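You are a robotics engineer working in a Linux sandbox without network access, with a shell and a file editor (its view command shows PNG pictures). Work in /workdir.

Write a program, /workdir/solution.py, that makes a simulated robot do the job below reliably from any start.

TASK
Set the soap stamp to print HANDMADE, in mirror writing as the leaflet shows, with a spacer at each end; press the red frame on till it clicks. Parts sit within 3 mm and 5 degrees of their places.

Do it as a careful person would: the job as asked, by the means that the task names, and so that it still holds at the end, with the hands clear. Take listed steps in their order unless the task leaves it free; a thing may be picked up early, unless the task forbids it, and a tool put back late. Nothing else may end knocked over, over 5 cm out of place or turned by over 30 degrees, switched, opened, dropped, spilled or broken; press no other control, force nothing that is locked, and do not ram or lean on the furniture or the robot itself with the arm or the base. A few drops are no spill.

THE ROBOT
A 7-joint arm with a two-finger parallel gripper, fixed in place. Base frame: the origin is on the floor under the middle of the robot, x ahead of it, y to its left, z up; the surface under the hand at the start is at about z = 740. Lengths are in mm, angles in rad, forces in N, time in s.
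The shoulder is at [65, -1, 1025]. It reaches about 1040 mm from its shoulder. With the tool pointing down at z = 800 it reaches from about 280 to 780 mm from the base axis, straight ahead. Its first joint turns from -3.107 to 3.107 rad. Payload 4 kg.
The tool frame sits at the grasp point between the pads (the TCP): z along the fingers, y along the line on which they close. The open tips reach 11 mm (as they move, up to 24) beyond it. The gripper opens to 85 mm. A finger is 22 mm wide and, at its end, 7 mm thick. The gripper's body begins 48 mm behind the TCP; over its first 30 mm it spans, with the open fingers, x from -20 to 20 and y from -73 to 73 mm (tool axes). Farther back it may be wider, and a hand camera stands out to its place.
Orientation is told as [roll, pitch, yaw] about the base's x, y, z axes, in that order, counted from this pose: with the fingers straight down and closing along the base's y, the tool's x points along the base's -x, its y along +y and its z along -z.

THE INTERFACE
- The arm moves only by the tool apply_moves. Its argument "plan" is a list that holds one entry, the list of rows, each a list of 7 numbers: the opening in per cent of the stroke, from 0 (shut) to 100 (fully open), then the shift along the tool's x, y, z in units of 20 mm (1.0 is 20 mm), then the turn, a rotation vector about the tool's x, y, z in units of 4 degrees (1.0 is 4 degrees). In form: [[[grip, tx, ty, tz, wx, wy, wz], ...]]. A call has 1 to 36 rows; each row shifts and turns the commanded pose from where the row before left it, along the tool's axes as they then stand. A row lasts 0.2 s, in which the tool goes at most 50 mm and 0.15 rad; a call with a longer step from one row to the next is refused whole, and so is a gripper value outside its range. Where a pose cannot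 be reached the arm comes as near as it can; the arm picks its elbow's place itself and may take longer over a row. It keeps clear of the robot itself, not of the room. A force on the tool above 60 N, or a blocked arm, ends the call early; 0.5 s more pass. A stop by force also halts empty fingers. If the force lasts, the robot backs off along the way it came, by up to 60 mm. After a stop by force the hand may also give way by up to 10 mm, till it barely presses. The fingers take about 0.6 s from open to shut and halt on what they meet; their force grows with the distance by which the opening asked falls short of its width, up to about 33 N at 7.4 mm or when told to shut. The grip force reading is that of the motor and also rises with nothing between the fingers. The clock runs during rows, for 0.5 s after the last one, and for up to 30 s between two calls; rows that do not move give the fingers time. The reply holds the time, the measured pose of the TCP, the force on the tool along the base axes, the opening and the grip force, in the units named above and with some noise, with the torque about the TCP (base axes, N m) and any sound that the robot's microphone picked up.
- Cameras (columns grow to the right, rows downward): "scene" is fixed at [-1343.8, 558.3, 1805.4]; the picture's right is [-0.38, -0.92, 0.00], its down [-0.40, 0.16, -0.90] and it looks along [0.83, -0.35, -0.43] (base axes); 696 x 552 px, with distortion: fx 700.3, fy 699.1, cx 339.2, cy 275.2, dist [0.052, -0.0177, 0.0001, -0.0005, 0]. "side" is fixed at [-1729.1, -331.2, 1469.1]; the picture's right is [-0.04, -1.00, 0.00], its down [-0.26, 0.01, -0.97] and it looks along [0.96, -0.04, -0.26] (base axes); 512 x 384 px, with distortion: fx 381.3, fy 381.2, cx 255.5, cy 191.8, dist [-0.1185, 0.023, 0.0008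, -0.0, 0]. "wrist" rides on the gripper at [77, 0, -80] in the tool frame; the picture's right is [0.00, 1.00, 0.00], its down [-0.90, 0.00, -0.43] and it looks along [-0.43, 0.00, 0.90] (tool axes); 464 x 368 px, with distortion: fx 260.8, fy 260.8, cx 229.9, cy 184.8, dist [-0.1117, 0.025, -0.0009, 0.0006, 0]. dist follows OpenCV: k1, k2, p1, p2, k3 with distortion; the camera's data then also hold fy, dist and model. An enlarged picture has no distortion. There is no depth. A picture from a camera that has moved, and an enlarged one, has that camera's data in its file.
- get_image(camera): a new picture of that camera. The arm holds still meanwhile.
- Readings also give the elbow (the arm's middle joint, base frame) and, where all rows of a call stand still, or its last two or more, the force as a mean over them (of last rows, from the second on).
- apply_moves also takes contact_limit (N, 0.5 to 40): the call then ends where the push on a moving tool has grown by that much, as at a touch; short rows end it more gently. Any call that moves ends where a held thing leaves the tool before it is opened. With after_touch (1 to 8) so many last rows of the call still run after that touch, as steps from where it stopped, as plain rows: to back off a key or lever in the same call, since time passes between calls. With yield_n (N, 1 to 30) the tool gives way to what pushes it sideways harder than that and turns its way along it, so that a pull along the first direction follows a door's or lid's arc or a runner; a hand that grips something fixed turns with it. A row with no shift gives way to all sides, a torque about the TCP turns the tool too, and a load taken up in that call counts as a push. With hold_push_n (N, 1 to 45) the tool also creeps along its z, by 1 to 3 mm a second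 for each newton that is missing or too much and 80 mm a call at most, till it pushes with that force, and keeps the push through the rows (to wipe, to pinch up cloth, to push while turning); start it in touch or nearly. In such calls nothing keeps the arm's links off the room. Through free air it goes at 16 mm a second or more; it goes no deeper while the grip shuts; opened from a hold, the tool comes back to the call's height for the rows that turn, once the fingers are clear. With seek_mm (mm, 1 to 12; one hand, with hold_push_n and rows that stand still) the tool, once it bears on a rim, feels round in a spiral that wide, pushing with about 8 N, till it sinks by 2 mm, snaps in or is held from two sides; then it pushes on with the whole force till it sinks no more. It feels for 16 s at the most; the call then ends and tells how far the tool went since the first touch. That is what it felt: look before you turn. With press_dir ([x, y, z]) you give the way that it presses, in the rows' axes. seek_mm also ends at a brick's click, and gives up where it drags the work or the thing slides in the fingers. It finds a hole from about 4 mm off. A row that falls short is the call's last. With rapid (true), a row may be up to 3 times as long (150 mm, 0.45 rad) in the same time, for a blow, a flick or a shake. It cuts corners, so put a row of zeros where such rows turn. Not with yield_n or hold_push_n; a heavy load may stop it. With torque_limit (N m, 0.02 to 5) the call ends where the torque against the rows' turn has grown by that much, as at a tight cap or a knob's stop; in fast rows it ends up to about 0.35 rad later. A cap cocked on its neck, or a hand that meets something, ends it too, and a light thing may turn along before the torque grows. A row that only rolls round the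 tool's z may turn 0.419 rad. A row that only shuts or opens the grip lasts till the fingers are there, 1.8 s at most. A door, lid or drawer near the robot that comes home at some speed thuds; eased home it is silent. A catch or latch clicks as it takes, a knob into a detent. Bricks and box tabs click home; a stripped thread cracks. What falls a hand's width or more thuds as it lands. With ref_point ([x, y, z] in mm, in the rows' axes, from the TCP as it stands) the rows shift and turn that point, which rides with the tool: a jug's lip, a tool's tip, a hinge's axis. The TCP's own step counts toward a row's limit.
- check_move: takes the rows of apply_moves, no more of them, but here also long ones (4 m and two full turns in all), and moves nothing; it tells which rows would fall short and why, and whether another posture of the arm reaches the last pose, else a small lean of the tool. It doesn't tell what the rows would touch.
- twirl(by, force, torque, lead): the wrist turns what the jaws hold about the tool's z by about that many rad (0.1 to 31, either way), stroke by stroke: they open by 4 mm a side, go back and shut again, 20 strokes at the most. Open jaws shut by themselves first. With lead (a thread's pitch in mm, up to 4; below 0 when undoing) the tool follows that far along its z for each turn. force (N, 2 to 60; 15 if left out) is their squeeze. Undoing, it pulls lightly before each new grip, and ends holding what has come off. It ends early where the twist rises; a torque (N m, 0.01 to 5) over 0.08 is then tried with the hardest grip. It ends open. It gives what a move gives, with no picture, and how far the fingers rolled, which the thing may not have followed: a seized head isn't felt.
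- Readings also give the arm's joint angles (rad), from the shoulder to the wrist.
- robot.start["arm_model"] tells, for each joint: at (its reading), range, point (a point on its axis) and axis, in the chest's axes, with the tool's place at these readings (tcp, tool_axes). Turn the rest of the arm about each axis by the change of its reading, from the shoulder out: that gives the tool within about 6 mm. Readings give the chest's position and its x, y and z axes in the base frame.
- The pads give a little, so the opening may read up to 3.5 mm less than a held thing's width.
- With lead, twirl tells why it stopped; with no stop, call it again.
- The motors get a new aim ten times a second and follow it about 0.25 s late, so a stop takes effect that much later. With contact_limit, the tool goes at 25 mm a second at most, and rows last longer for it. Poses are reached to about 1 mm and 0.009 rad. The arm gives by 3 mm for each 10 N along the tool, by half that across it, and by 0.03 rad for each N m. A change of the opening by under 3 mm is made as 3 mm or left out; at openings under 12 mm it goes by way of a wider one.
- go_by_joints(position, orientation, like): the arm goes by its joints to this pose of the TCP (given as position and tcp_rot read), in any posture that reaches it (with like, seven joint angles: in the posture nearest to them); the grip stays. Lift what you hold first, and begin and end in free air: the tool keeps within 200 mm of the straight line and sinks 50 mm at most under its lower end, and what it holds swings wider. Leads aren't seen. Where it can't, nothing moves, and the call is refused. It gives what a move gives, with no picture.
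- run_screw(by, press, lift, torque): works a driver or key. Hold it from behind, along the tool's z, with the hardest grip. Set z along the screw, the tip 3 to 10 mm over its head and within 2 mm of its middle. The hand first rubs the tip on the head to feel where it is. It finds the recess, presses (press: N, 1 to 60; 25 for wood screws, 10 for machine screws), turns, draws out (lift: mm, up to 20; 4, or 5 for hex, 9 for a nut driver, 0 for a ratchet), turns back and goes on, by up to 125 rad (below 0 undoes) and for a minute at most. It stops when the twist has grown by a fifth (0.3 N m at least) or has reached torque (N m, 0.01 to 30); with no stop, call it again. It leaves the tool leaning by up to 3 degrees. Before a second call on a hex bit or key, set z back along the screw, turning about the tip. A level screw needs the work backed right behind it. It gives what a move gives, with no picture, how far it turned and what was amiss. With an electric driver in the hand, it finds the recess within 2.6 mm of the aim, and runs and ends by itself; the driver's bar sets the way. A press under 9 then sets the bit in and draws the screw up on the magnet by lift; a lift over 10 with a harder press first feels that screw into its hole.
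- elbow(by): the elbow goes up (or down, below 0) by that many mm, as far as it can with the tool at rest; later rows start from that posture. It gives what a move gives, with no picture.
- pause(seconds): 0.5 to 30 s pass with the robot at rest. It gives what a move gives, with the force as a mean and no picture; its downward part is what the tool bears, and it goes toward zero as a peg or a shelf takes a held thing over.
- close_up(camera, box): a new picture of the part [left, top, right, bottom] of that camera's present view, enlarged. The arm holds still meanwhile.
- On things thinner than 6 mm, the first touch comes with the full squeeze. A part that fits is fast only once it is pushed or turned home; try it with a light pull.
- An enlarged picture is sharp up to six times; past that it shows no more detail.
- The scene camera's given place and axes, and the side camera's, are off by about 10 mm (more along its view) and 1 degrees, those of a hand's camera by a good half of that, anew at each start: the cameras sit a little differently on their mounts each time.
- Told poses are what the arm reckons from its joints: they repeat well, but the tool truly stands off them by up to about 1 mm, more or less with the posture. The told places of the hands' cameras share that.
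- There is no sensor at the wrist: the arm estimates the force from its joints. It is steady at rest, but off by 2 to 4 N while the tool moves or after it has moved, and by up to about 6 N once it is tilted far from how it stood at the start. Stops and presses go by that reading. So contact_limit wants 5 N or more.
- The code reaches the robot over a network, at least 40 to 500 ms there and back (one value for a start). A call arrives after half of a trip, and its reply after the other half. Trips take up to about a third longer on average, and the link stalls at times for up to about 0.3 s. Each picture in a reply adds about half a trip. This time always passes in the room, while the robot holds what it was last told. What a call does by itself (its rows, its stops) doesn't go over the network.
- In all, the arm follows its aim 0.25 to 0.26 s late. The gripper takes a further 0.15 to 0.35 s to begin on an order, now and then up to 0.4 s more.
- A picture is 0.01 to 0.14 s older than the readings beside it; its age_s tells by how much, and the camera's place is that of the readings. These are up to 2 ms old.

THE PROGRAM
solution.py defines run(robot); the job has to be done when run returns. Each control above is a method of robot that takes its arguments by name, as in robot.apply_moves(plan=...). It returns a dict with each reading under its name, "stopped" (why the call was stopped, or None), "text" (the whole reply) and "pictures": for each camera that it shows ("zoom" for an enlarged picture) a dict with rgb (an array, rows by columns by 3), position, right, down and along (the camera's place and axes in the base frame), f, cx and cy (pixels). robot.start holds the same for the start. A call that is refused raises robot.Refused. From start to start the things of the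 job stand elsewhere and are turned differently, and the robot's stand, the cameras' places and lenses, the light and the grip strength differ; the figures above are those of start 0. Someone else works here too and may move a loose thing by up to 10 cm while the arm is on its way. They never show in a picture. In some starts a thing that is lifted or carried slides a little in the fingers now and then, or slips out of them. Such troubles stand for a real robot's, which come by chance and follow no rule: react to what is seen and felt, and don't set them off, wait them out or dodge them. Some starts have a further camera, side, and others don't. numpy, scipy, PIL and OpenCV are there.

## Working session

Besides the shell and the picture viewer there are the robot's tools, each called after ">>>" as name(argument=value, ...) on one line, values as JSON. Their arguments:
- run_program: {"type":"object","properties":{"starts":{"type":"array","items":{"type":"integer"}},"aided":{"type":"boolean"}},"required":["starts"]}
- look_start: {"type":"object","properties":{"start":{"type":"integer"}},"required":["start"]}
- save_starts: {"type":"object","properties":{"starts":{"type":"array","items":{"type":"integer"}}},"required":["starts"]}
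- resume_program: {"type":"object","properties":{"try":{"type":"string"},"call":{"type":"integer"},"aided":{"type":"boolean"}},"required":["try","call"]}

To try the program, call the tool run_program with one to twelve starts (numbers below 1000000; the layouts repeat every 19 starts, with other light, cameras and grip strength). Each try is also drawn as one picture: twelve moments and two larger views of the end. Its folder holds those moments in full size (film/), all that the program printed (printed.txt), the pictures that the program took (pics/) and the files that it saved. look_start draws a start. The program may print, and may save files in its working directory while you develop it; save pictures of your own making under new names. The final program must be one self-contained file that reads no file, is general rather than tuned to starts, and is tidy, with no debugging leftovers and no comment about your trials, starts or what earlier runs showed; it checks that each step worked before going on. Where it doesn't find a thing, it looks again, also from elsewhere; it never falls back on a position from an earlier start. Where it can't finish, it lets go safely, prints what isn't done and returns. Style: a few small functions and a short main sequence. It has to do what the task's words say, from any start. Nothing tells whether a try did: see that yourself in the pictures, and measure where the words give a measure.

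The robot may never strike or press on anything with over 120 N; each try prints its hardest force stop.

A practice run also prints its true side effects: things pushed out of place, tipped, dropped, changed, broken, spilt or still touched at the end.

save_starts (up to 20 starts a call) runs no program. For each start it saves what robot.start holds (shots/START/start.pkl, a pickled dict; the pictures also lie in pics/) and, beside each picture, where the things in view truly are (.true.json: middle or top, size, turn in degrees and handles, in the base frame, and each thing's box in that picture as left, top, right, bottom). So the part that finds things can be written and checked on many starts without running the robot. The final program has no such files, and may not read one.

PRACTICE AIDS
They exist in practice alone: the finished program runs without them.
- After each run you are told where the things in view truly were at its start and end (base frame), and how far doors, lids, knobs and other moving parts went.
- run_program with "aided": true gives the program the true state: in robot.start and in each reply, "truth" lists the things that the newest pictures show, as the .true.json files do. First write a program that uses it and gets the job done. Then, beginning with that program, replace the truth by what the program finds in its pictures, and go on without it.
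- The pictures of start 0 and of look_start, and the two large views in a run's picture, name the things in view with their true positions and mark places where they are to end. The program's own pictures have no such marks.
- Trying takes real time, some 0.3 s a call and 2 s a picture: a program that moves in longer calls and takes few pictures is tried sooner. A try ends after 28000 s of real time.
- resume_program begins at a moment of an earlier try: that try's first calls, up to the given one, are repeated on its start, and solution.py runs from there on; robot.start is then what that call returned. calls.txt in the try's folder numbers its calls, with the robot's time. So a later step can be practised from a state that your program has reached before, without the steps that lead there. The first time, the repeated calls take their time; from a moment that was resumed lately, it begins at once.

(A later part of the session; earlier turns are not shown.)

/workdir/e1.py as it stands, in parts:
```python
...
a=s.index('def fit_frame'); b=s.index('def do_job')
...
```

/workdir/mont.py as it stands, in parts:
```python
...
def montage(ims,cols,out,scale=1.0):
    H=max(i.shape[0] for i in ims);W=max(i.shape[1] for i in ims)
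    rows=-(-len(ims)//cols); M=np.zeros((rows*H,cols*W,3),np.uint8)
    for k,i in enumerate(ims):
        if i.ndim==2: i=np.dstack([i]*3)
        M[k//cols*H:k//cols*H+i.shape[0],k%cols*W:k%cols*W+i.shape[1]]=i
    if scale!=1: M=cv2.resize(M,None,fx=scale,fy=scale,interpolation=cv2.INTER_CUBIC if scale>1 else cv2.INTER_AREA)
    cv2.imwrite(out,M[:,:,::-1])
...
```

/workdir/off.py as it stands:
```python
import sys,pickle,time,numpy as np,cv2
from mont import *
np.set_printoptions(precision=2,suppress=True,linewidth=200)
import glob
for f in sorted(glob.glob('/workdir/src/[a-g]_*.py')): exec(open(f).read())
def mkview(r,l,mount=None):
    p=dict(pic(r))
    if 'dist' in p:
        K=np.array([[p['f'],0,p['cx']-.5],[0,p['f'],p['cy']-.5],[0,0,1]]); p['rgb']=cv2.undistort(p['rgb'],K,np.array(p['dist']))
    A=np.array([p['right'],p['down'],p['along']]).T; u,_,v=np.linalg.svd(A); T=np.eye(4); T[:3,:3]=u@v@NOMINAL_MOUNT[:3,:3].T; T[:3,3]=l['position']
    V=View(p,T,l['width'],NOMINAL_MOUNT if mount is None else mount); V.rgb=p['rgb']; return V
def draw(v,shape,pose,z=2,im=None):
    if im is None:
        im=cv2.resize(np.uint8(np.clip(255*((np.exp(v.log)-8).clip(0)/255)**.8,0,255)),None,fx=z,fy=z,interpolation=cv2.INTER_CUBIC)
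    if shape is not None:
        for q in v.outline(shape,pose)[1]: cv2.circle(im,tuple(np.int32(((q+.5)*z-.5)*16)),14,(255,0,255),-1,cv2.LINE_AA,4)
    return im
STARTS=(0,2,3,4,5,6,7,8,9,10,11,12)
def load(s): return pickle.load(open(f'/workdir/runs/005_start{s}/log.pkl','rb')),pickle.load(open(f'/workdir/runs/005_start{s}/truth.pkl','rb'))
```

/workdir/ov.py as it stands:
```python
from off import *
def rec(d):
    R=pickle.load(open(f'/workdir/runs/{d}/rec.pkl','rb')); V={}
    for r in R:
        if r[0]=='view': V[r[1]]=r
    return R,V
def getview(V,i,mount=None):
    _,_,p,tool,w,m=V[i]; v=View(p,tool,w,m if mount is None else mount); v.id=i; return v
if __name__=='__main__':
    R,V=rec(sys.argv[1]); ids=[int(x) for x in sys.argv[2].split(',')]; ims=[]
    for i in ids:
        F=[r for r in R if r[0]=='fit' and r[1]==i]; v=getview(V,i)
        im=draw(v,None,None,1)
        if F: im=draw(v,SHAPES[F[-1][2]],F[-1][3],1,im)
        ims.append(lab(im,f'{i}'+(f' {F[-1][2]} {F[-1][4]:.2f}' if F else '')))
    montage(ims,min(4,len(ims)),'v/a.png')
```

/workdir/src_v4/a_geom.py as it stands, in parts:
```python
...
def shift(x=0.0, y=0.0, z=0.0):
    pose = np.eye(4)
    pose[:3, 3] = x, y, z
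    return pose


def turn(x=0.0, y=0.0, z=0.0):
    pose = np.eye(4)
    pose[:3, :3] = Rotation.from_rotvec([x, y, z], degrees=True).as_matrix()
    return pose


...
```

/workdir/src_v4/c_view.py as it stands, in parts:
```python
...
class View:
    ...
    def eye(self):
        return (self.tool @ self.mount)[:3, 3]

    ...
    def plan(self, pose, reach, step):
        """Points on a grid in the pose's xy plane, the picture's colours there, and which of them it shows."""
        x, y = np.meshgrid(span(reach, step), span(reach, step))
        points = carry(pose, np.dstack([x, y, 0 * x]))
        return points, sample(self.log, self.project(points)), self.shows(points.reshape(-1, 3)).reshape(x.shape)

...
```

```bash
cd /workdir; n=$(grep -a -n "> fetch_frame" runs/034_start114/dbg.txt | head -1 | cut -d: -f1); tail -n +$n runs/034_start114/dbg.txt | head -125 | grep -v "SEAT\|seated\|best_spot" | sed 's/ q \[[^]]*\]//; s/  */ /g; s/miss \[[^]]*\]//' | cut -c1-190
```

```text
[370] > fetch_frame real 689
[371] move 12 [442.7 382.1 998.4]  F [0.8, 0.0, -1.9] w 85.1 t 564.7
[373] move 5 [329.6 468.1 999.6]  F [1.5, -0.9, -1.0] w 85.1 t 567.4
[375] move 8 [528.3 269.7 998.7]  F [0.6, 0.6, -1.2] w 85.1 t 570.7
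[377] move 12 [199.8 522. 999.6]  F [2.0, -0.8, -1.3] w 85.1 t 574.9
[380] move 24 [227.8 507. 850. ]  F [2.0, -1.0, -1.0] w 85.1 t 581.7
[382] move 24 [227.7 506. 850.7]  F [1.2, -0.1, -1.5] w 85.1 t 587.5
[384] move 10 [228. 506.7 849.5]  F [2.1, 0.0, -0.6] w 85.1 t 590.5
[385] < triangulate (v379 v381 v383 v385) <1287> = ([228.5 505.38 742.75 -0.37 -0.07 130.13] 0.97)
[385] TRI [379, 381, 383, 385] [228.45 505.4 753.75] tilt 0 score 0.97
[385] < find_frame = [228.5 505.38 742.75 0.05 -0.31 -49.87]
[385] > pick frame [228.5 505.38 742.75 0.05 -0.31 -49.87] real 726
[386] move 14 [250.4 479.2 853.3]  F [1.6, 0.2, -0.3] w 51.3 t 600.3
[387] < settle (v387) frame [228.5 505.38 742.75 0.05 -0.31 -49.87] = ([228.55 505.07 742.75 0.05 -0.31 -49.72] 0.98)
[388] move 3 [227.7 504.8 805.9]  F [1.5, 0.4, -0.4] w 51.3 t 602.1
[389] < settle (v387 v389) frame [228.55 505.07 742.75 0.05 -0.31 -49.72] = ([228.44 504.94 742.74 0.05 -0.31 -49.8 ] 0.97)
[389] > take [228.31 504.97 768.24 75.66 163. 0.08] [ 0. 0. 25.5 -0. -180. -0. ] 37.50 real 734
[390] move 7 7 [228.2 505.3 781.8]  F [2.3, -0.5, 0.0] w 51.3 t 604.6
[391] move 13 7 [228.2 504.7 767.7]  F [0.9, 0.0, -0.4] w 51.3 t 607.9
[392] move 4 [228.3 505.1 767.9]  F [0.7, -0.2, -0.2] w 51.3 t 609.4
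[393] move 3 [228.2 505.1 768.1]  F [0.9, -0.5, -0.8] w 39.9 t 611.4
[394] move 3 12 [228.1 505.5 775.5]  F [1.9, 1.0, -0.8] w 39.9 t 612.7
[395] move 5 [228.3 505.3 815.5]  F [1.1, -1.1, -0.9] w 39.9 t 614.4
[395] > fit_frame real 744
[396] move 11 [353.3 317.7 815.6]  F [1.9, -0.4, -1.3] w 25.5 t 617.3 EXTRA ['stopped in row 11: the held thing left the tool; the command']
[398] move 3 [328.1 336.8 815.2]  F [1.4, -1.5, -1.8] w 0.0 t 619.0
[398] MISHAP fit_frame a part slipped out of the fingers [328.1 336.8 815.2]
[398] > tidy_up real 750
[399] move 7 [327.7 336.8 882.9]  F [2.3, -0.2, -0.6] w 0.0 t 621.1
[399] > fetch_frame real 753
[400] move 15 [200.1 522.2 998.6]  F [2.2, -0.4, -0.7] w 85.1 t 624.8
[402] move 5 [330.6 467.4 998.1]  F [1.9, 0.2, -1.0] w 85.1 t 627.6
[405] move 26 [393.7 290.9 848.9]  F [1.8, -1.9, 0.4] w 85.1 t 634.8
[407] move 24 [394. 291.1 849.4]  F [2.4, 0.0, 0.3] w 85.1 t 640.7
[409] move 10 [394.2 291.5 849.4]  F [3.0, -0.7, -0.7] w 85.1 t 643.7
[410] < triangulate (v404 v406 v408 v410) <1287> = ([398.01 284.43 739.04 -1.48 -0.72 55.48] 0.97)
[410] TRI [404, 406, 408, 410] [397.76 284.61 750.04] tilt 2 score 0.97
[410] < find_frame = [ 398.01 284.43 739.04 0.85 -1.75 -124.5 ]
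[410] > review real 777
[411] move 20 [325.2 306.3 923.2]  F [1.6, 0.4, -1.1] w 85.1 t 654.8
[412] < settle (v412) stamp [ 344.09 332.25 763.2 -0. -0. -126.11] = ([ 344.68 332.02 763.2 -0. -0. -125.96] 0.87)
[423] move 2 [325.4 306.3 923.1]  F [1.7, 0.2, -1.2] w 85.1 t 660.0
[425] move 2 [325.4 306.3 923.1]  F [1.6, 0.5, -1.3] w 85.1 t 661.5
[427] move 2 [325.4 306.3 923.1]  F [1.7, 0.2, -1.2] w 85.1 t 662.9
[429] move 14 [385.3 320.6 849.2]  F [2.2, 0.4, -1.1] w 85.1 t 666.7
[431] move 24 [385.7 320.7 849.1]  F [2.3, -0.5, -1.2] w 85.1 t 672.6
[433] move 10 [385.2 320.4 849. ]  F [1.5, -1.3, 0.1] w 85.1 t 675.6
[434] < triangulate (v424 v430 v432 v434) <4020> = ([391.79 307.67 759.35 33.71 138.97 50.96] 0.42)
[434] TRI [424, 430, 432, 434] [398.09 312.87 751.98] tilt 132 score 0.42
[434] < identify v424 = None
[434] LOOSE L T
[435] move 33 [353.2 275.6 848.6]  F [1.9, -0.7, -0.4] w 85.1 t 694.5
[437] move 24 [354.1 276. 848.9]  F [3.3, -0.5, -0.2] w 85.1 t 700.4
[439] move 10 [353.5 276. 849.2]  F [3.2, -0.1, 0.1] w 85.1 t 703.4
[440] < triangulate (v426 v436 v438 v440) <4020> = ([343.93 280.61 783.11 50.8 161.93 16.43] 0.36)
[440] TRI [426, 436, 438, 440] [346.28 282.07 772.46] tilt 165 score 0.36
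[440] < identify v426 = None
[440] LOOSE L T
[441] move 33 [366. 294. 849.1]  F [1.8, 0.2, -1.0] w 85.1 t 723.8
[443] move 24 [365.6 294.4 848.8]  F [2.4, -0.5, -1.6] w 85.1 t 729.6
[445] move 10 [366.2 294.3 849.2]  F [1.9, -0.5, 0.3] w 85.1 t 732.7
[446] < triangulate (v428 v442 v444 v446) <4020> = ([369.87 276.08 759.6 34.04 139.75 48.48] 0.40)
[446] TRI [428, 442, 444, 446] [376.14 281. 752.02] tilt 134 score 0.40
[446] < identify v428 = None
[446] LOOSE L T
[446] < find_strays v412 = False
[446] > pick frame [ 398.01 284.43 739.04 0.85 -1.75 -124.5 ] real 859
[447] move 20 [375.5 257. 848.9]  F [1.8, 0.6, -1.3] w 51.3 t 749.1
[448] < settle (v448) frame [ 398.01 284.43 739.04 0.85 -1.75 -124.5 ] = ([ 397.72 284.09 739.04 0.85 -1.75 -124.47] 0.98)
[449] move 3 [396.4 284.6 801.8]  F [2.4, 0.6, -0.6] w 51.3 t 750.9
[450] < settle (v448 v450) frame [ 397.72 284.09 739.04 0.85 -1.75 -124.47] = ([ 397.62 284.1 738.78 0.85 -1.75 -124.54] 0.97)
[450] > take [397.05 284.52 764.27 158.07 83.07 1.08] [ 0. 0. 25.5 -0. -180. -0. ] 37.50 real 868
[451] move 8 7 [397.3 285. 778.4]  F [2.1, 0.1, -1.3] w 51.3 t 753.6
[452] move 13 7 [397.3 284.5 763.6]  F [1.8, -1.0, -1.3] w 51.3 t 756.9
[453] move 4 [397.1 284.4 764.1]  F [0.9, 0.3, -1.2] w 51.3 t 758.4
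[454] move 3 [397.2 284.3 764.4]  F [1.2, 1.0, -1.4] w 39.9 t 760.1
[455] move 3 12 [397.4 284.6 772.4]  F [1.6, 0.8, -0.7] w 39.9 t 761.5
[456] move 5 [397.3 284.6 815.3]  F [1.1, -1.3, -1.2] w 39.9 t 763.2
[456] > fit_frame real 875
[457] move 4 [353.9 318.3 816. ]  F [1.7, -1.3, -1.3] w 39.9 t 764.7
[459] move 3 [328.6 336.6 815.2]  F [1.9, -1.0, -0.9] w 39.9 t 766.3
[460] < settle (v458 v460) stamp [ 344.68 332.02 763.2 -0. -0. -125.96] = ([ 344.06 332.11 763.2 -0. -0. -126.04] 0.91)
[461] move 2 [328.7 336.6 815.4]  F [1.9, -1.0, -0.8] w 39.9 t 767.8
[462] move 2 [344.6 331.7 815.9]  F [2.9, 0.2, -0.4] w 39.9 t 769.0
[463] HELD frame [-0.19 0.08 -1.73 0. 0.53 0.05] 0.91 at [-0.17 0.78 25.47]
[464] move 2 [344.7 332.2 809.1]  F [1.4, 1.1, -0.9] w 39.9 t 770.6
[465] move 2 7 [343.5 332.5 804.9]  F [2.9, 1.0, -1.1] w 39.9 t 771.7
[466] move 13 7 [344.3 332.4 790.7]  F [0.7, -1.2, -0.4] w 39.9 t 775.0
[467] move 4 [344.2 332.5 789. ]  F [1.4, 0.2, -0.4] w 39.9 t 776.6
[467] < lower_onto frame = True
[468] move 3 [344.1 332.5 789.1]  F [0.9, 0.8, 0.6] w 51.7 t 778.1
[469] move 5 [344.2 332.5 821.2]  F [2.5, 0.8, -1.5] w 51.7 t 779.8
[469] > press 0 real 889
[470] move 2 [343.9 332.4 817.7]  F [2.4, 0.6, -1.0] w 22.8 t 781.4
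[471] move 3 7 [344. 332.1 811.7]  F [2.6, 0.7, 0.5] w 22.8 t 782.7
[472] move 13 7 [344.3 331.9 797.9]  F [3.0, 1.0, -0.6] w 22.8 t 786.0
[473] move 4 [344.3 331.9 797.8]  F [2.2, 1.0, -0.3] w 22.8 t 787.6
[474] move 2 [344.4 332.2 797.5]  F [0.8, -0.4, 6.2] w 22.8 t 788.7
[475] move 2 [344.4 332.2 797.4]  F [-0.2, -1.8, 13.0] w 22.8 t 789.8
```

```bash
cd /workdir; f=runs/034_start114/dbg.txt; awk '/^\[475\]/,/^\[58[0-9]\]/' $f | grep -v "SEAT\|seated\|best_spot\|< triang" | sed 's/ q \[[^]]*\]//; s/  */ /g; s/miss \[[^]]*\]//' | cut -c1-170 | head -95; echo; grep -a "heard" $f | cut -c1-20,140-300 | sed 's/.*EXTRA//' | sort | uniq -c; grep -a -B3 -A3 "above 60\|60 N\|too high" $f | sed 's/ q \[[^]]*\]//; s/  */ /g; s/miss \[[^]]*\]//' | cut -c1-200 | head -12
```

```text
[475] move 2 [344.4 332.2 797.4]  F [-0.2, -1.8, 13.0] w 22.8 t 789.8
[476] move 2 [344.5 332.2 797.4]  F [-1.5, -3.1, 19.8] w 23.2 t 790.9
[477] move 2 [344.5 332.5 797.2]  F [-2.3, -4.4, 25.9] w 23.2 t 792.0
[478] move 2 [344.7 332.5 797.2]  F [-3.5, -5.4, 32.0] w 23.6 t 793.1
[479] move 2 [344.8 332.4 797.1]  F [-4.3, -6.5, 36.8] w 23.9 t 794.3
[480] move 2 [344.5 332.6 797.2]  F [-5.5, -7.2, 46.0] w 22.4 t 796.0
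[481] move 5 [344.1 332.5 815.6]  F [1.5, 1.1, -2.5] w 23.2 t 797.4 EXTRA ['stopped in row 4: the held thing left the tool; the commande']
[482] move 2 [344.1 332.3 818.1]  F [1.4, 1.1, -2.4] w 23.2 t 798.5
[482] > press -35 real 899
[483] move 2 [364.1 360.1 818.7]  F [0.5, 0.0, -1.2] w 23.2 t 799.6
[484] move 3 7 [364.8 360.1 812.1]  F [1.4, 1.2, -2.1] w 23.2 t 801.0
[485] move 13 7 [364.3 360.5 798.1]  F [1.7, -0.3, 0.2] w 23.2 t 804.3
[486] move 4 [364.5 360.5 798.4]  F [0.5, -0.8, -1.5] w 23.2 t 805.8
[487] move 2 [364.7 360.6 797.5]  F [-0.2, -1.4, 5.6] w 23.2 t 806.9
[488] move 2 [364.8 360.6 797.5]  F [-0.9, -2.3, 9.5] w 23.2 t 808.0
[489] move 2 [364.8 360.6 797.5]  F [-2.0, -3.5, 15.7] w 23.6 t 809.1
[490] move 2 [364.9 360.5 797.4]  F [-3.3, -4.9, 21.8] w 23.6 t 810.2
[491] move 2 [365.1 360.5 797.4]  F [-4.2, -6.2, 27.9] w 23.9 t 811.4
[492] move 2 [365.5 360. 797.3]  F [-4.7, -7.9, 35.4] w 20.9 t 813.0
[493] move 2 [365.5 359.9 797.3]  F [-5.5, -8.8, 39.3] w 21.3 t 814.1
[494] move 2 [365.6 359.9 797.2]  F [-6.7, -9.9, 45.6] w 21.3 t 815.2
[495] move 5 [364.8 360.2 817.7]  F [2.3, 0.5, -0.5] w 23.2 t 816.6 EXTRA ['stopped in row 5: the held thing left the tool; the commande']
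[496] move 2 [364.8 360.3 818.3]  F [2.1, 0.9, -0.6] w 23.2 t 817.7
[496] > press 35 real 913
[497] move 3 [323. 303.9 818.7]  F [2.7, 0.1, -1.6] w 23.2 t 819.0
[498] move 3 7 [323.8 304.2 812.3]  F [1.4, -0.6, -1.0] w 23.2 t 820.4
[499] move 13 7 [323.7 303.9 797.7]  F [1.9, 1.3, -0.3] w 23.2 t 823.7
[500] move 4 [323.7 304. 797.9]  F [1.7, 0.5, -0.5] w 23.2 t 825.2
[501] move 2 [323.8 304.2 797.5]  F [0.9, -0.9, 5.9] w 23.2 t 826.3
[502] move 2 [323.8 304.2 797.5]  F [-0.2, -2.3, 13.1] w 23.2 t 827.4
[503] move 2 [323.9 304.1 797.4]  F [-1.2, -3.7, 19.9] w 23.6 t 828.5
[504] move 2 [324. 304.1 797.4]  F [-1.8, -4.9, 26.8] w 23.6 t 829.6
[505] move 2 [324. 304.1 797.4]  F [-1.9, -6.6, 33.5] w 23.9 t 830.7
[506] move 2 [323.9 304.2 797.4]  F [-3.6, -6.0, 41.7] w 22.8 t 832.4
[507] move 2 [324. 304.2 797.4]  F [-6.0, -7.1, 49.5] w 22.8 t 833.5
[508] move 5 [322.9 304. 816.1]  F [1.3, -0.5, -2.1] w 23.2 t 834.9 EXTRA ['stopped in row 4: the held thing left the tool; the commande']
[509] move 2 [323.1 304.1 817.9]  F [2.5, -1.0, -2.1] w 23.2 t 836.0
[509] MISHAP fit_frame the frame does not click on [323.1 304.1 817.9]
[509] > tidy_up real 927
[510] move 7 [323. 304. 883.2]  F [1.4, 0.3, -0.3] w 23.2 t 838.1
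[510] > fetch_frame real 928
[511] move 15 [199.9 521.2 999.2]  F [2.2, 1.4, -1.3] w 85.1 t 841.9
[513] move 5 [330. 467.5 999.2]  F [1.0, 0.2, 0.6] w 85.1 t 844.5
[516] move 25 [349. 322.9 849. ]  F [1.1, 0.6, -0.5] w 85.1 t 851.5
[518] move 24 [349.5 322.9 848.8]  F [1.5, 0.6, -1.3] w 85.1 t 857.3
[520] move 10 [349.1 322.8 848.8]  F [0.2, -0.2, -0.3] w 85.1 t 860.4
[521] TRI [515, 517, 519, 521] [344.58 332.78 773.87] tilt 0 score 0.92
[521] < find_frame = [ 344.53 332.86 762.87 -0.05 0.56 -125.87]
[521] > pick frame [ 344.53 332.86 762.87 -0.05 0.56 -125.87] real 951
[522] move 21 [324.5 303.8 872.8]  F [3.0, 0.5, -0.1] w 51.3 t 871.2
[523] < settle (v523) frame [ 344.53 332.86 762.87 -0.05 0.56 -125.87] = ([ 344.41 332.57 762.87 -0.05 0.56 -125.76] 0.96)
[524] move 3 [344.7 332.2 825.8]  F [0.0, 0.5, 0.5] w 51.3 t 873.0
[525] < settle (v523 v525) frame [ 344.41 332.57 762.87 -0.05 0.56 -125.76] = ([ 344.19 332.24 761.13 -0.05 0.56 -125.76] 0.94)
[525] > take [ 344.29 332.07 786.63 -159.81 -81.84 0.07] [ 0. 0. 25.5 -0. -180. -0. ] 37.50 real 957
[526] move 8 7 [344.4 332.9 800.1]  F [2.7, -0.8, -0.9] w 51.3 t 875.7
[527] move 13 7 [344.7 332.3 785.6]  F [3.2, 1.3, -0.3] w 51.3 t 879.1
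[528] move 4 [344.6 332.7 785.5]  F [1.0, 0.2, 0.4] w 51.3 t 880.6
[529] move 3 [345. 332.9 786.6]  F [1.5, 0.5, 0.9] w 39.9 t 882.8
[530] move 3 12 [344.8 332.7 793.6]  F [1.2, -0.6, -1.5] w 39.9 t 884.1
[531] move 3 [344.6 332. 814.9]  F [0.7, 0.2, -1.6] w 39.9 t 885.4
[531] > fit_frame real 969
[532] move 2 [353.2 318.3 815.4]  F [1.3, -0.3, -0.6] w 39.9 t 886.5
[534] move 3 [327.9 336.7 814.7]  F [2.7, 0.1, -1.3] w 39.9 t 888.2
[535] < settle (v533 v535) stamp [ 344.06 332.11 763.2 -0. -0. -126.04] = ([ 344.83 331.86 763.2 -0. -0. -125.96] 0.91)
[536] move 2 [327.6 336.6 815.5]  F [2.4, 0.0, -2.0] w 39.9 t 889.7
[537] move 2 [345.3 331.9 815.4]  F [1.7, 1.3, -1.7] w 39.9 t 890.8
[538] HELD frame [ 0.85 0.11 -0.04 -0. -0.29 -0.51] 0.92 at [ 0.46 0.41 26.66]
[539] move 2 [345.5 332. 806.5]  F [2.0, 0.3, -0.5] w 39.9 t 892.4
[540] move 2 7 [345.7 333.2 803.3]  F [1.8, -0.6, -1.6] w 39.9 t 893.5
[541] move 13 7 [344.9 332.7 788.6]  F [2.5, 0.8, -1.8] w 39.9 t 896.9
[542] move 4 [345.1 333. 787.1]  F [1.8, -0.2, -1.4] w 39.9 t 898.4
[542] < lower_onto frame = True
[543] move 3 [345.4 332.8 787.2]  F [1.9, 0.7, -1.5] w 51.7 t 900.1
[544] move 5 [345.4 333.1 819.5]  F [2.2, -1.0, -1.5] w 51.7 t 901.8
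[544] > press 0 real 983
[545] move 2 [345.3 332. 818.1]  F [2.2, -1.0, -1.6] w 22.8 t 902.9
[546] move 3 7 [345.2 331.6 812.2]  F [1.0, -0.3, -0.9] w 22.8 t 904.2
[547] move 13 7 [345.1 332.2 797.5]  F [2.4, -0.1, -0.7] w 22.8 t 907.6
[548] move 4 [345.1 332.1 797.7]  F [1.9, 0.4, -1.5] w 22.8 t 909.1
[549] move 2 [345.3 332.5 797.5]  F [1.4, 0.7, 4.5] w 22.8 t 910.2
[550] move 2 [345.3 332.4 797.4]  F [-0.3, -0.2, 11.3] w 23.2 t 911.3
[551] move 2 [345.4 332.4 797.4]  F [-1.4, -1.4, 18.1] w 23.2 t 912.4
[552] move 2 [345.6 332.3 797.3]  F [-2.7, -2.7, 24.4] w 23.6 t 913.5
[553] move 2 [345.7 332.2 797.2]  F [-3.5, -3.9, 31.1] w 23.9 t 914.6
[554] move 2 [346.8 331.9 795.3]  F [-3.0, -5.9, 37.6] w 35.0 t 916.4
[555] move 2 [346.8 331.9 797.3]  F [-3.6, -8.2, 44.5] w 21.3 t 917.5
[556] move 5 [345.1 331.9 815.9]  F [1.8, -0.9, -0.8] w 22.4 t 918.9 EXTRA ['stopped in row 4: the held thing left the tool; the commande']
[557] move 2 [345. 331.9 817.8]  F [2.3, -0.7, -1.6] w 23.2 t 920.0
[557] > press -35 real 1000
[558] move 2 [365.1 360.3 817.9]  F [0.3, -1.4, -1.2] w 23.2 t 921.1
[559] move 3 7 [365.1 360.5 812.4]  F [0.3, -0.2, -0.9] w 23.2 t 922.4
[560] move 13 7 [365.3 359.5 797.9]  F [3.4, 0.3, -1.6] w 23.2 t 925.8
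[561] move 4 [365.5 359.9 797.8]  F [2.0, 0.5, 0.2] w 23.2 t 927.3
[562] move 2 [365.6 360.6 797.5]  F [0.7, -0.7, 4.4] w 23.2 t 928.4
[563] move 2 [365.6 360.6 797.4]  F [-0.6, -2.1, 10.5] w 23.2 t 929.5

[1077] move 2 [347.1 334.6 797.3]  F [-4.4, -7.0, 34.5] w 23.6 t 1769.5
[1078] move 2 [347.1 334.5 797.2]  F [-5.3, -8.2, 40.9] w 23.6 t 1770.6
[1079] move 2 [347.1 334.7 797.3]  F [-6.7, -9.8, 49.2] w 22.8 t 1772.4
[1080] move 5 [347.2 334.6 797.6]  F [1.2, -0.6, 1.0] w 20.1 t 1773.5 EXTRA ['stops so far: 1, the hardest at 60 N', 'stopped in row 3: the force on the tool passed its limit at ']
[1081] move 3 [347.3 335.2 818.1]  F [2.0, 1.1, -1.4] w 23.2 t 1774.8 EXTRA ['stops so far: 1, the hardest at 60 N']
[1081] > press -35 real 1845
[1082] move 2 [367.6 362.8 818.3]  F [0.9, 0.6, -0.5] w 23.2 t 1776.0 EXTRA ['stops so far: 1, the hardest at 60 N']
[1083] move 3 7 [367.9 363.2 812.1]  F [1.4, -0.1, -0.6] w 23.2 t 1777.3 EXTRA ['stops so far: 1, the hardest at 60 N']
[1084] move 13 7 [367.5 362.9 797.7]  F [2.4, -0.4, -0.3] w 23.2 t 1780.6 EXTRA ['stops so far: 1, the hardest at 60 N']
[1085] move 4 [367.6 363. 797.9]  F [2.0, -0.3, -0.2] w 23.2 t 1782.1 EXTRA ['stops so far: 1, the hardest at 60 N']
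[1086] move 2 [367.9 363.2 797.5]  F [1.3, -2.4, 4.9] w 23.2 t 1783.2 EXTRA ['stops so far: 1, the hardest at 60 N']
[1087] move 2 [367.9 363.2 797.4]  F [0.6, -3.1, 8.7] w 23.2 t 1784.3 EXTRA ['stops so far: 1, the hardest at 60 N']
```

```bash
cd /workdir; python3 - <<'E'
from ov import *
R,V=rec('034_start114')
ims=[lab(draw(getview(V,i),None,None,1),str(i)) for i in (379,387,389,397,404,406,448,450)]
montage(ims,4,'v/a.png')
E
grep -a -l "MISHAP fit_frame a part slipped\|MISHAP lower_onto a part slipped\|NOTE DROP frame" runs/*/dbg.txt | wc -l; for f in runs/0[23]*/dbg.txt; do n=$(grep -a -c "> fetch_frame" $f); [ $n -gt 1 ] && echo -n "${f:5:-8}:$n "; done
```

```text
28
022_start29:6 022_start35:4 027_start39:3 030_start101:2 033_start105:3 033_start109:5 033_start111:2 034_start114:20 034_start122:2 
```

View /workdir/v/a.png

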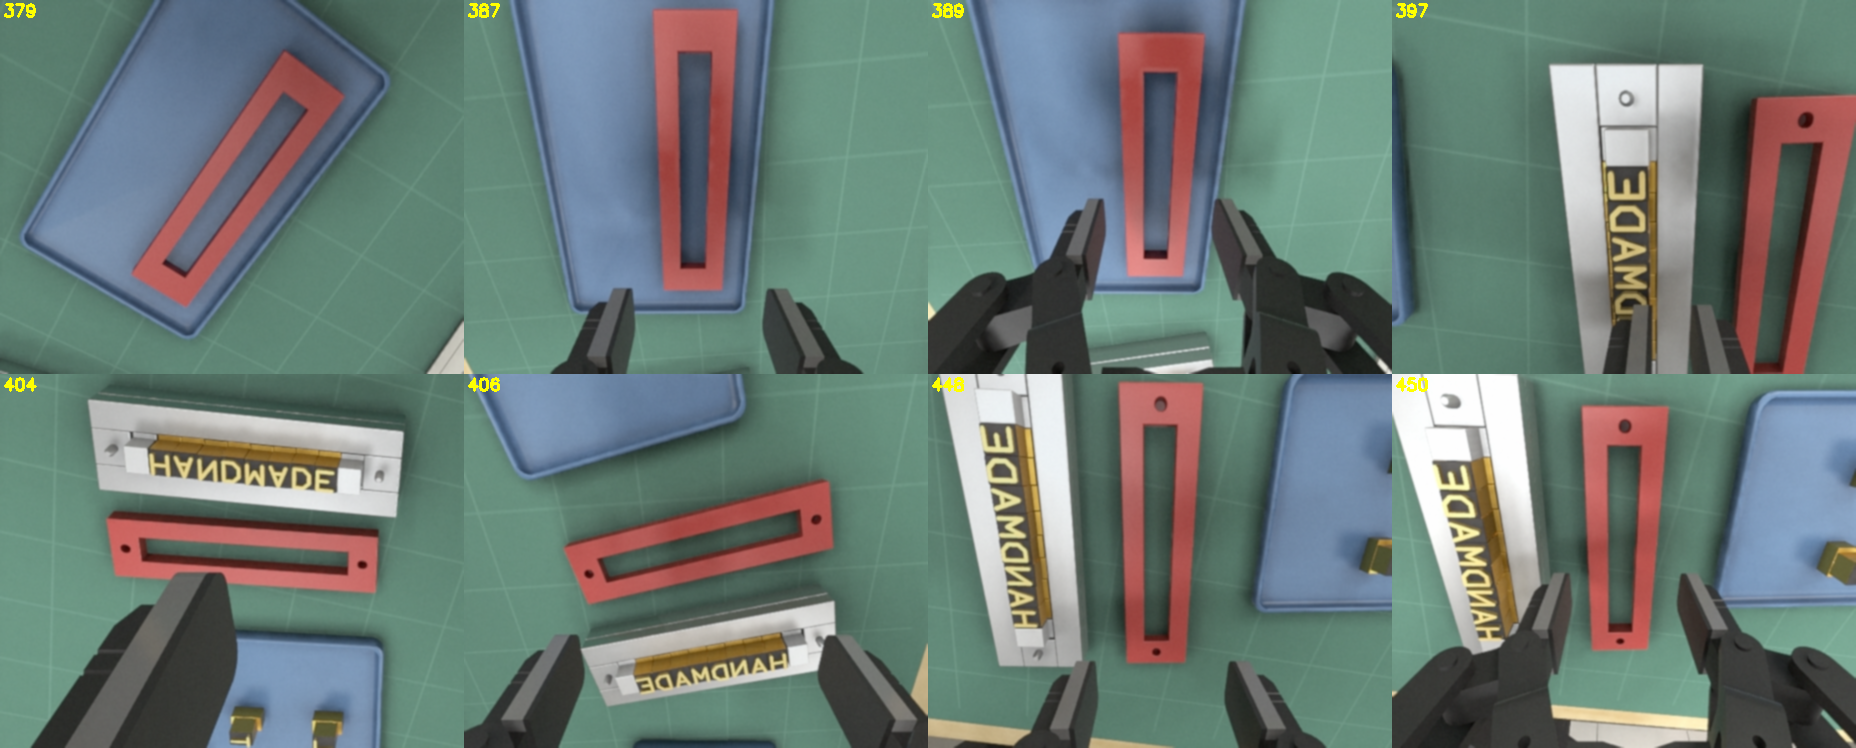

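```bash
cd /workdir; cat src/d_find.py; f=runs/034_start122/dbg.txt; grep -a -B12 -A3 "MISHAP" $f | grep -v "SEAT\|seated\|best_spot" | sed 's/  */ /g' | cut -c1-230
```

```text
# ---------------------------------------------------------------- finding parts in a picture

SYMMETRIC = ("H", "N", "spacer", "frame", "stamp")  # the same both ways round
FLAT = (2, 2, 0, 0, 0, 3)  # slack for a part that stands flat on a known level,
LEVEL = (2, 2, 2, 0, 0, 3)  # on an unknown level,
FREE = (3, 3, 3, 5, 5, 5)  # and for one that lies anyhow
MAT_TINT = (-0.36, -0.14)


def without_large(image, size):
    """The image without its bright patches that are more than size pixels across."""
    _, labels, stats, _ = cv2.connectedComponentsWithStats(cv2.erode(np.uint8(image > 0.5), None))
    large = (labels > 0) & (stats[:, 2:4].max(1) > size)[labels]
    return image * (1 - cv2.dilate(np.uint8(large), None, iterations=2))


def beside_mat(colours, shown):
    """Tints counted from the green mat's, which rids them of the camera's colour cast."""
    tints = tint(colours)
    green = shown & (abs(tints - MAT_TINT).max(2) < 0.2)
    return tints - np.median(np.r_[tints[green], [MAT_TINT] * 100], axis=0)


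def best_spot(view, level, size, gap, red=False):
    """The pose on this level where something of this size stands out best from mat and trays, and its score."""
    ahead = (view.tool @ view.mount)[:3, 2]
    points, colours, shown = view.plan(shift(*view.eye + ahead * (level - view.eye[2]) / ahead[2]), 320, 2)
    tints = beside_mat(colours, shown)
    thing = np.where(shown, np.clip((tints @ (1, -0.4) - 0.1) / 0.13, 0, 1), 0.36)  # blue trays count as mat
    redness = np.clip((tints[..., 0] - 0.61) / 0.2, 0, 1) * shown
    wanted = np.where(shown, redness, 0.4) if red else without_large(thing - redness, (max(size) + 60) / 2)
    x, y = np.meshgrid(*[span(max(size) / 2 + gap + 16, 2)] * 2)
    yaws, scores = np.arange(0, 180, 4 if size[0] != size[1] else 180), []
    for cos, sin in zip(np.cos(np.radians(yaws)), np.sin(np.radians(yaws))):
        beyond = np.maximum(abs(x * cos + y * sin) - size[0] / 2, abs(y * cos - x * sin) - size[1] / 2)
        inside, around = (beyond < 0) & (beyond > (-10 if red else -30)), (beyond > gap) & (beyond < gap + 8)
        scores.append(cv2.filter2D(wanted, -1, inside / inside.sum()) - cv2.filter2D(thing, -1, around / around.sum()))
    k, row, column = np.unravel_index(np.argmax(scores), np.shape(scores))
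    return shift(*points[row, column]) @ turn(z=yaws[k]), scores[k][row, column]


def bare_spot(view, near):
    """The pose nearest to a given one on the table where the mat is bare all round."""
    points, colours, shown = view.plan(near, 150, 2)
    mat = shown & (abs(cv2.blur(beside_mat(colours, shown), (3, 3))).max(2) < 0.16)
    room = 2 * cv2.distanceTransform(np.pad(np.uint8(mat), 1), cv2.DIST_L2, 5)[1:-1, 1:-1]
    merit = np.minimum(room, 60) - 0.15 * np.linalg.norm(points - near[:3, 3], axis=2)
    return shift(*points.reshape(-1, 3)[merit.argmax()])


def read_glyph(view, place, reach):
    """The letter that stands within reach of a place, or None, and its pose."""
    scale, size, guesses = 4, 57, []
    brightness = np.exp(view.plan(shift(*place[:3, 3] + (0, 0, GLYPH_TOP)), reach + 7, 1 / scale)[1][..., 0])
    for letter, yaw in product(GLYPH_STROKES, range(0, 360, 8)):
        glyph = cv2.GaussianBlur(np.float32(glyph_picture(letter, yaw, size, scale)), (0, 0), 1.2)
        _, likeness, _, (column, row) = cv2.minMaxLoc(cv2.matchTemplate(brightness, glyph, cv2.TM_CCOEFF_NORMED))
        spot = place[:3, 3] + (column / scale - reach, row / scale - reach, 0)
        guesses.append((likeness, letter, shift(*spot) @ turn(z=yaw)))
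    readings = []
    for likeness, letter, pose in sorted(guesses, key=lambda guess: -guess[0])[:25]:
        pose, score = rank([view], SHAPES[letter], [pose @ turn(z=t) for t in (-3, 0, 3)], grid(0.3, 0.3))[0]
        readings.append(((likeness + score) / 2, letter, pose))
    score, letter, pose = max(readings, key=lambda reading: reading[0])
    return letter if score > 0.7 else None, pose


def settle(views, name, pose, reach, swing, slack=LEVEL):
    """Fits a part that stands flat within reach (mm) and swing (degrees) of a pose.  Returns pose and score."""
    shape, large = SHAPES[name], name in ("stamp", "frame")
    step = 1.5 if large else 0.7
    for reach, step, turns in ((reach, step, span(swing, 1 if large else 4)), (step, step / 3, span(1, 1))):
        pose, _ = rank(views[-1:], shape, [pose @ turn(z=t) for t in turns], grid(reach, step), blur=step / 2)[0]
    pose = refine(views, shape, pose, slack, (1.5, 0.8) if large else (0.6, 0.3))
    return pose, agreement(views[-1], shape, pose)


def read_block(view, place, reach):
    """The name of the block that stands upright within reach of a place, or None, and its pose."""
    letter, pose = read_glyph(view, place, reach)
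    if letter:
        return letter, pose
    pose, score = settle([view], "spacer", place, reach, 90, FLAT)
    red, blue = tint(sample(view.log, view.project(carry(pose, [grid(4, 1) + (0, 0, 22)])))).mean((0, 1))
    return "spacer" if score > 0.5 and abs(red - blue) < 0.3 else None, pose


def triangulate(views, shape, guesses, reach, step, solids):
    """Fits a part that may lie anyhow: in the first view across the line of sight, in the others along it."""
    sight = guesses[0][:3, 3] - views[0].eye
    camera = Rotation.align_vectors([sight], [(0, 0, 1)])[0]
    ranking = rank(views[:1], shape, guesses, camera.apply(grid(reach, step)), blur=step / 2)
    depths = camera.apply(grid((step, step, 25), step))
    ranking = rank(views, shape, [pose for pose, _ in ranking[:150]], depths, blur=step / 2)
    for view in views:
        view.screens += solids
    poses = [pose for pose, _ in ranking if not within(carry(pose, np.mean(shape.boxes, axis=1)), solids).any()]
    poses = [refine(views, shape, pose, FREE, (step, step / 2, step / 4)) for pose in poses[:15]]
    fits = [(pose, np.mean([agreement(view, shape, pose, 1.2) for view in views])) for pose in poses]
    return max(fits, key=lambda fit: fit[1], default=(None, 0))


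[394] move 4 [301.3 692.8 767.6] miss [-0.46 -0.86 -0.08 -0.03 0.37 0.24] F [0.6, -1.5, 0.9] w 51.2 t 531.1 q [ 133 26 -131 102 89]
[395] move 3 [301.5 693.2 767.7] miss [-0.43 -0.41 -0.15 -0.03 0.37 0.24] F [0.3, -2.2, 2.8] w 40.0 t 532.8 q [ 133 26 -131 102 89]
[396] move 3 12 [302.1 693. 775.1] miss [-1.05 -0.32 0.45 -0.03 0.19 0.23] F [-0.5, -2.1, -0.8] w 40.0 t 534.0 q [ 133 25 -131 102 89]
[397] move 5 [301.5 693.1 815.8] miss [-0.48 -0.19 0.57 0.17 0.37 0.14] F [-0.2, -1.3, -1.1] w 40.0 t 535.6 q [ 132 25 -129 104 89]
[397] > fit_frame real 713
[398] move 11 [459. 499.2 816.5] miss [ 0.34 -1.28 -0.1 -0. 0.23 0.1 ] F [0.5, -2.1, -0.4] w 40.0 t 538.3 q [ 120 59 -109 114 175]
[400] move 3 [461.8 490.3 815.5] miss [ 0.05 21.4 0.9 -0. 0.29 0.1 ] F [0.9, 0.1, -0.9] w 40.0 t 539.2 q [ 125 60 -114 118 175] EXTRA ['out of reach, approached as far as the arm can: row 1 (row 1']
[401] < settle (v399 v401) stamp [457.53 483.5 763.9 0. 0. 15.69] = ([455.75 484.49 763.9 0. 0. 15.8 ] 0.89)
[402] move 2 [456.9 501.3 816.4] miss [ 0.31 -0.14 0. -0.11 -0.06 0.28] F [0.0, -2.5, -1.1] w 40.0 t 540.3 q [ 123 59 -112 116 174]
[404] move 3 [461.3 490.9 816.6] miss [-1.09 20.66 -0.2 -0.17 -0.06 0.28] F [0.4, -0.3, -0.6] w 40.0 t 541.1 q [ 125 61 -113 117 176] EXTRA ['out of reach, approached as far as the arm can: row 1 (row 1']
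[405] < settle (v403 v405) stamp [455.75 484.49 763.9 0. 0. 15.8 ] = ([455.77 484.62 763.9 0. 0. 15.78] 0.90)
[406] move 2 [459.6 490.8 816.7] miss [-5.36 4.91 -0.3 0.29 -0.29 0.31] F [0.3, -0.9, -0.7] w 40.0 t 542.0 q [ 125 61 -113 117 176] EXTRA ['out of reach, approached as far as the arm can: row 1 (row 1']
[406] MISHAP lower_onto the hand did not get where it should [459.6 490.8 816.7]
[406] > tidy_up real 723
[407] move 2 [459.6 490.4 823.1] miss [ 0.11 -0.38 0.8 0. 0. 0.46] F [1.0, -1.0, 0.5] w 40.0 t 543.0 q [ 125 61 -113 118 175]
[407] > put_down [301.5 693.2 767.7 46.17 173.49 4.85] real 724
```

```bash
cd /workdir; python3 - <<'E'
from ov import *
ims=[]
for s in (114,113,115,116,119,121,122,124):
    R,V=rec(f'034_start{s}')
    st=[r for r in R if r[0]=='state'][-1][2]; stamp=st['stamp']; sh=np.array([65,0.])
    b=np.degrees(np.arctan2(*(stamp[:2,3]-sh)[::-1]))
    P=shift(*stamp[:2,3],740)@turn(z=b-90)
    acc=np.zeros((301,301,3)); w=np.zeros((301,301,1))+1e-6
    for i,r in V.items():
        if r[2]['f']<300 and r[3][2,3]>950:
            v=getview(V,i,[q for q in R if q[0]=='state'][-1][3]['mount']); pts,c,sh_=v.plan(P,375,2.5)
            k=sh_[...,None]/ (1+(np.linalg.norm(pts[...,:2]-v.eye[:2],axis=2)[...,None]/100)**4)
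            acc+=np.exp(c)*k; w+=k
    im=np.uint8(np.clip(acc/w-8,0,255))[::-1,:,::-1].copy(); im=cv2.resize(im,(450,450))
    cv2.putText(im,f'{s} r={np.linalg.norm(stamp[:2,3]-sh):.0f} b={b:.0f}',(5,20),0,.6,(0,255,255),2); cv2.circle(im,(225,225+66),3,(0,0,255),-1)
    ims.append(im)
cv2.imwrite('v/a.png',np.vstack([np.hstack(ims[:4]),np.hstack(ims[4:])]))
E
```

```text
(no output)
```

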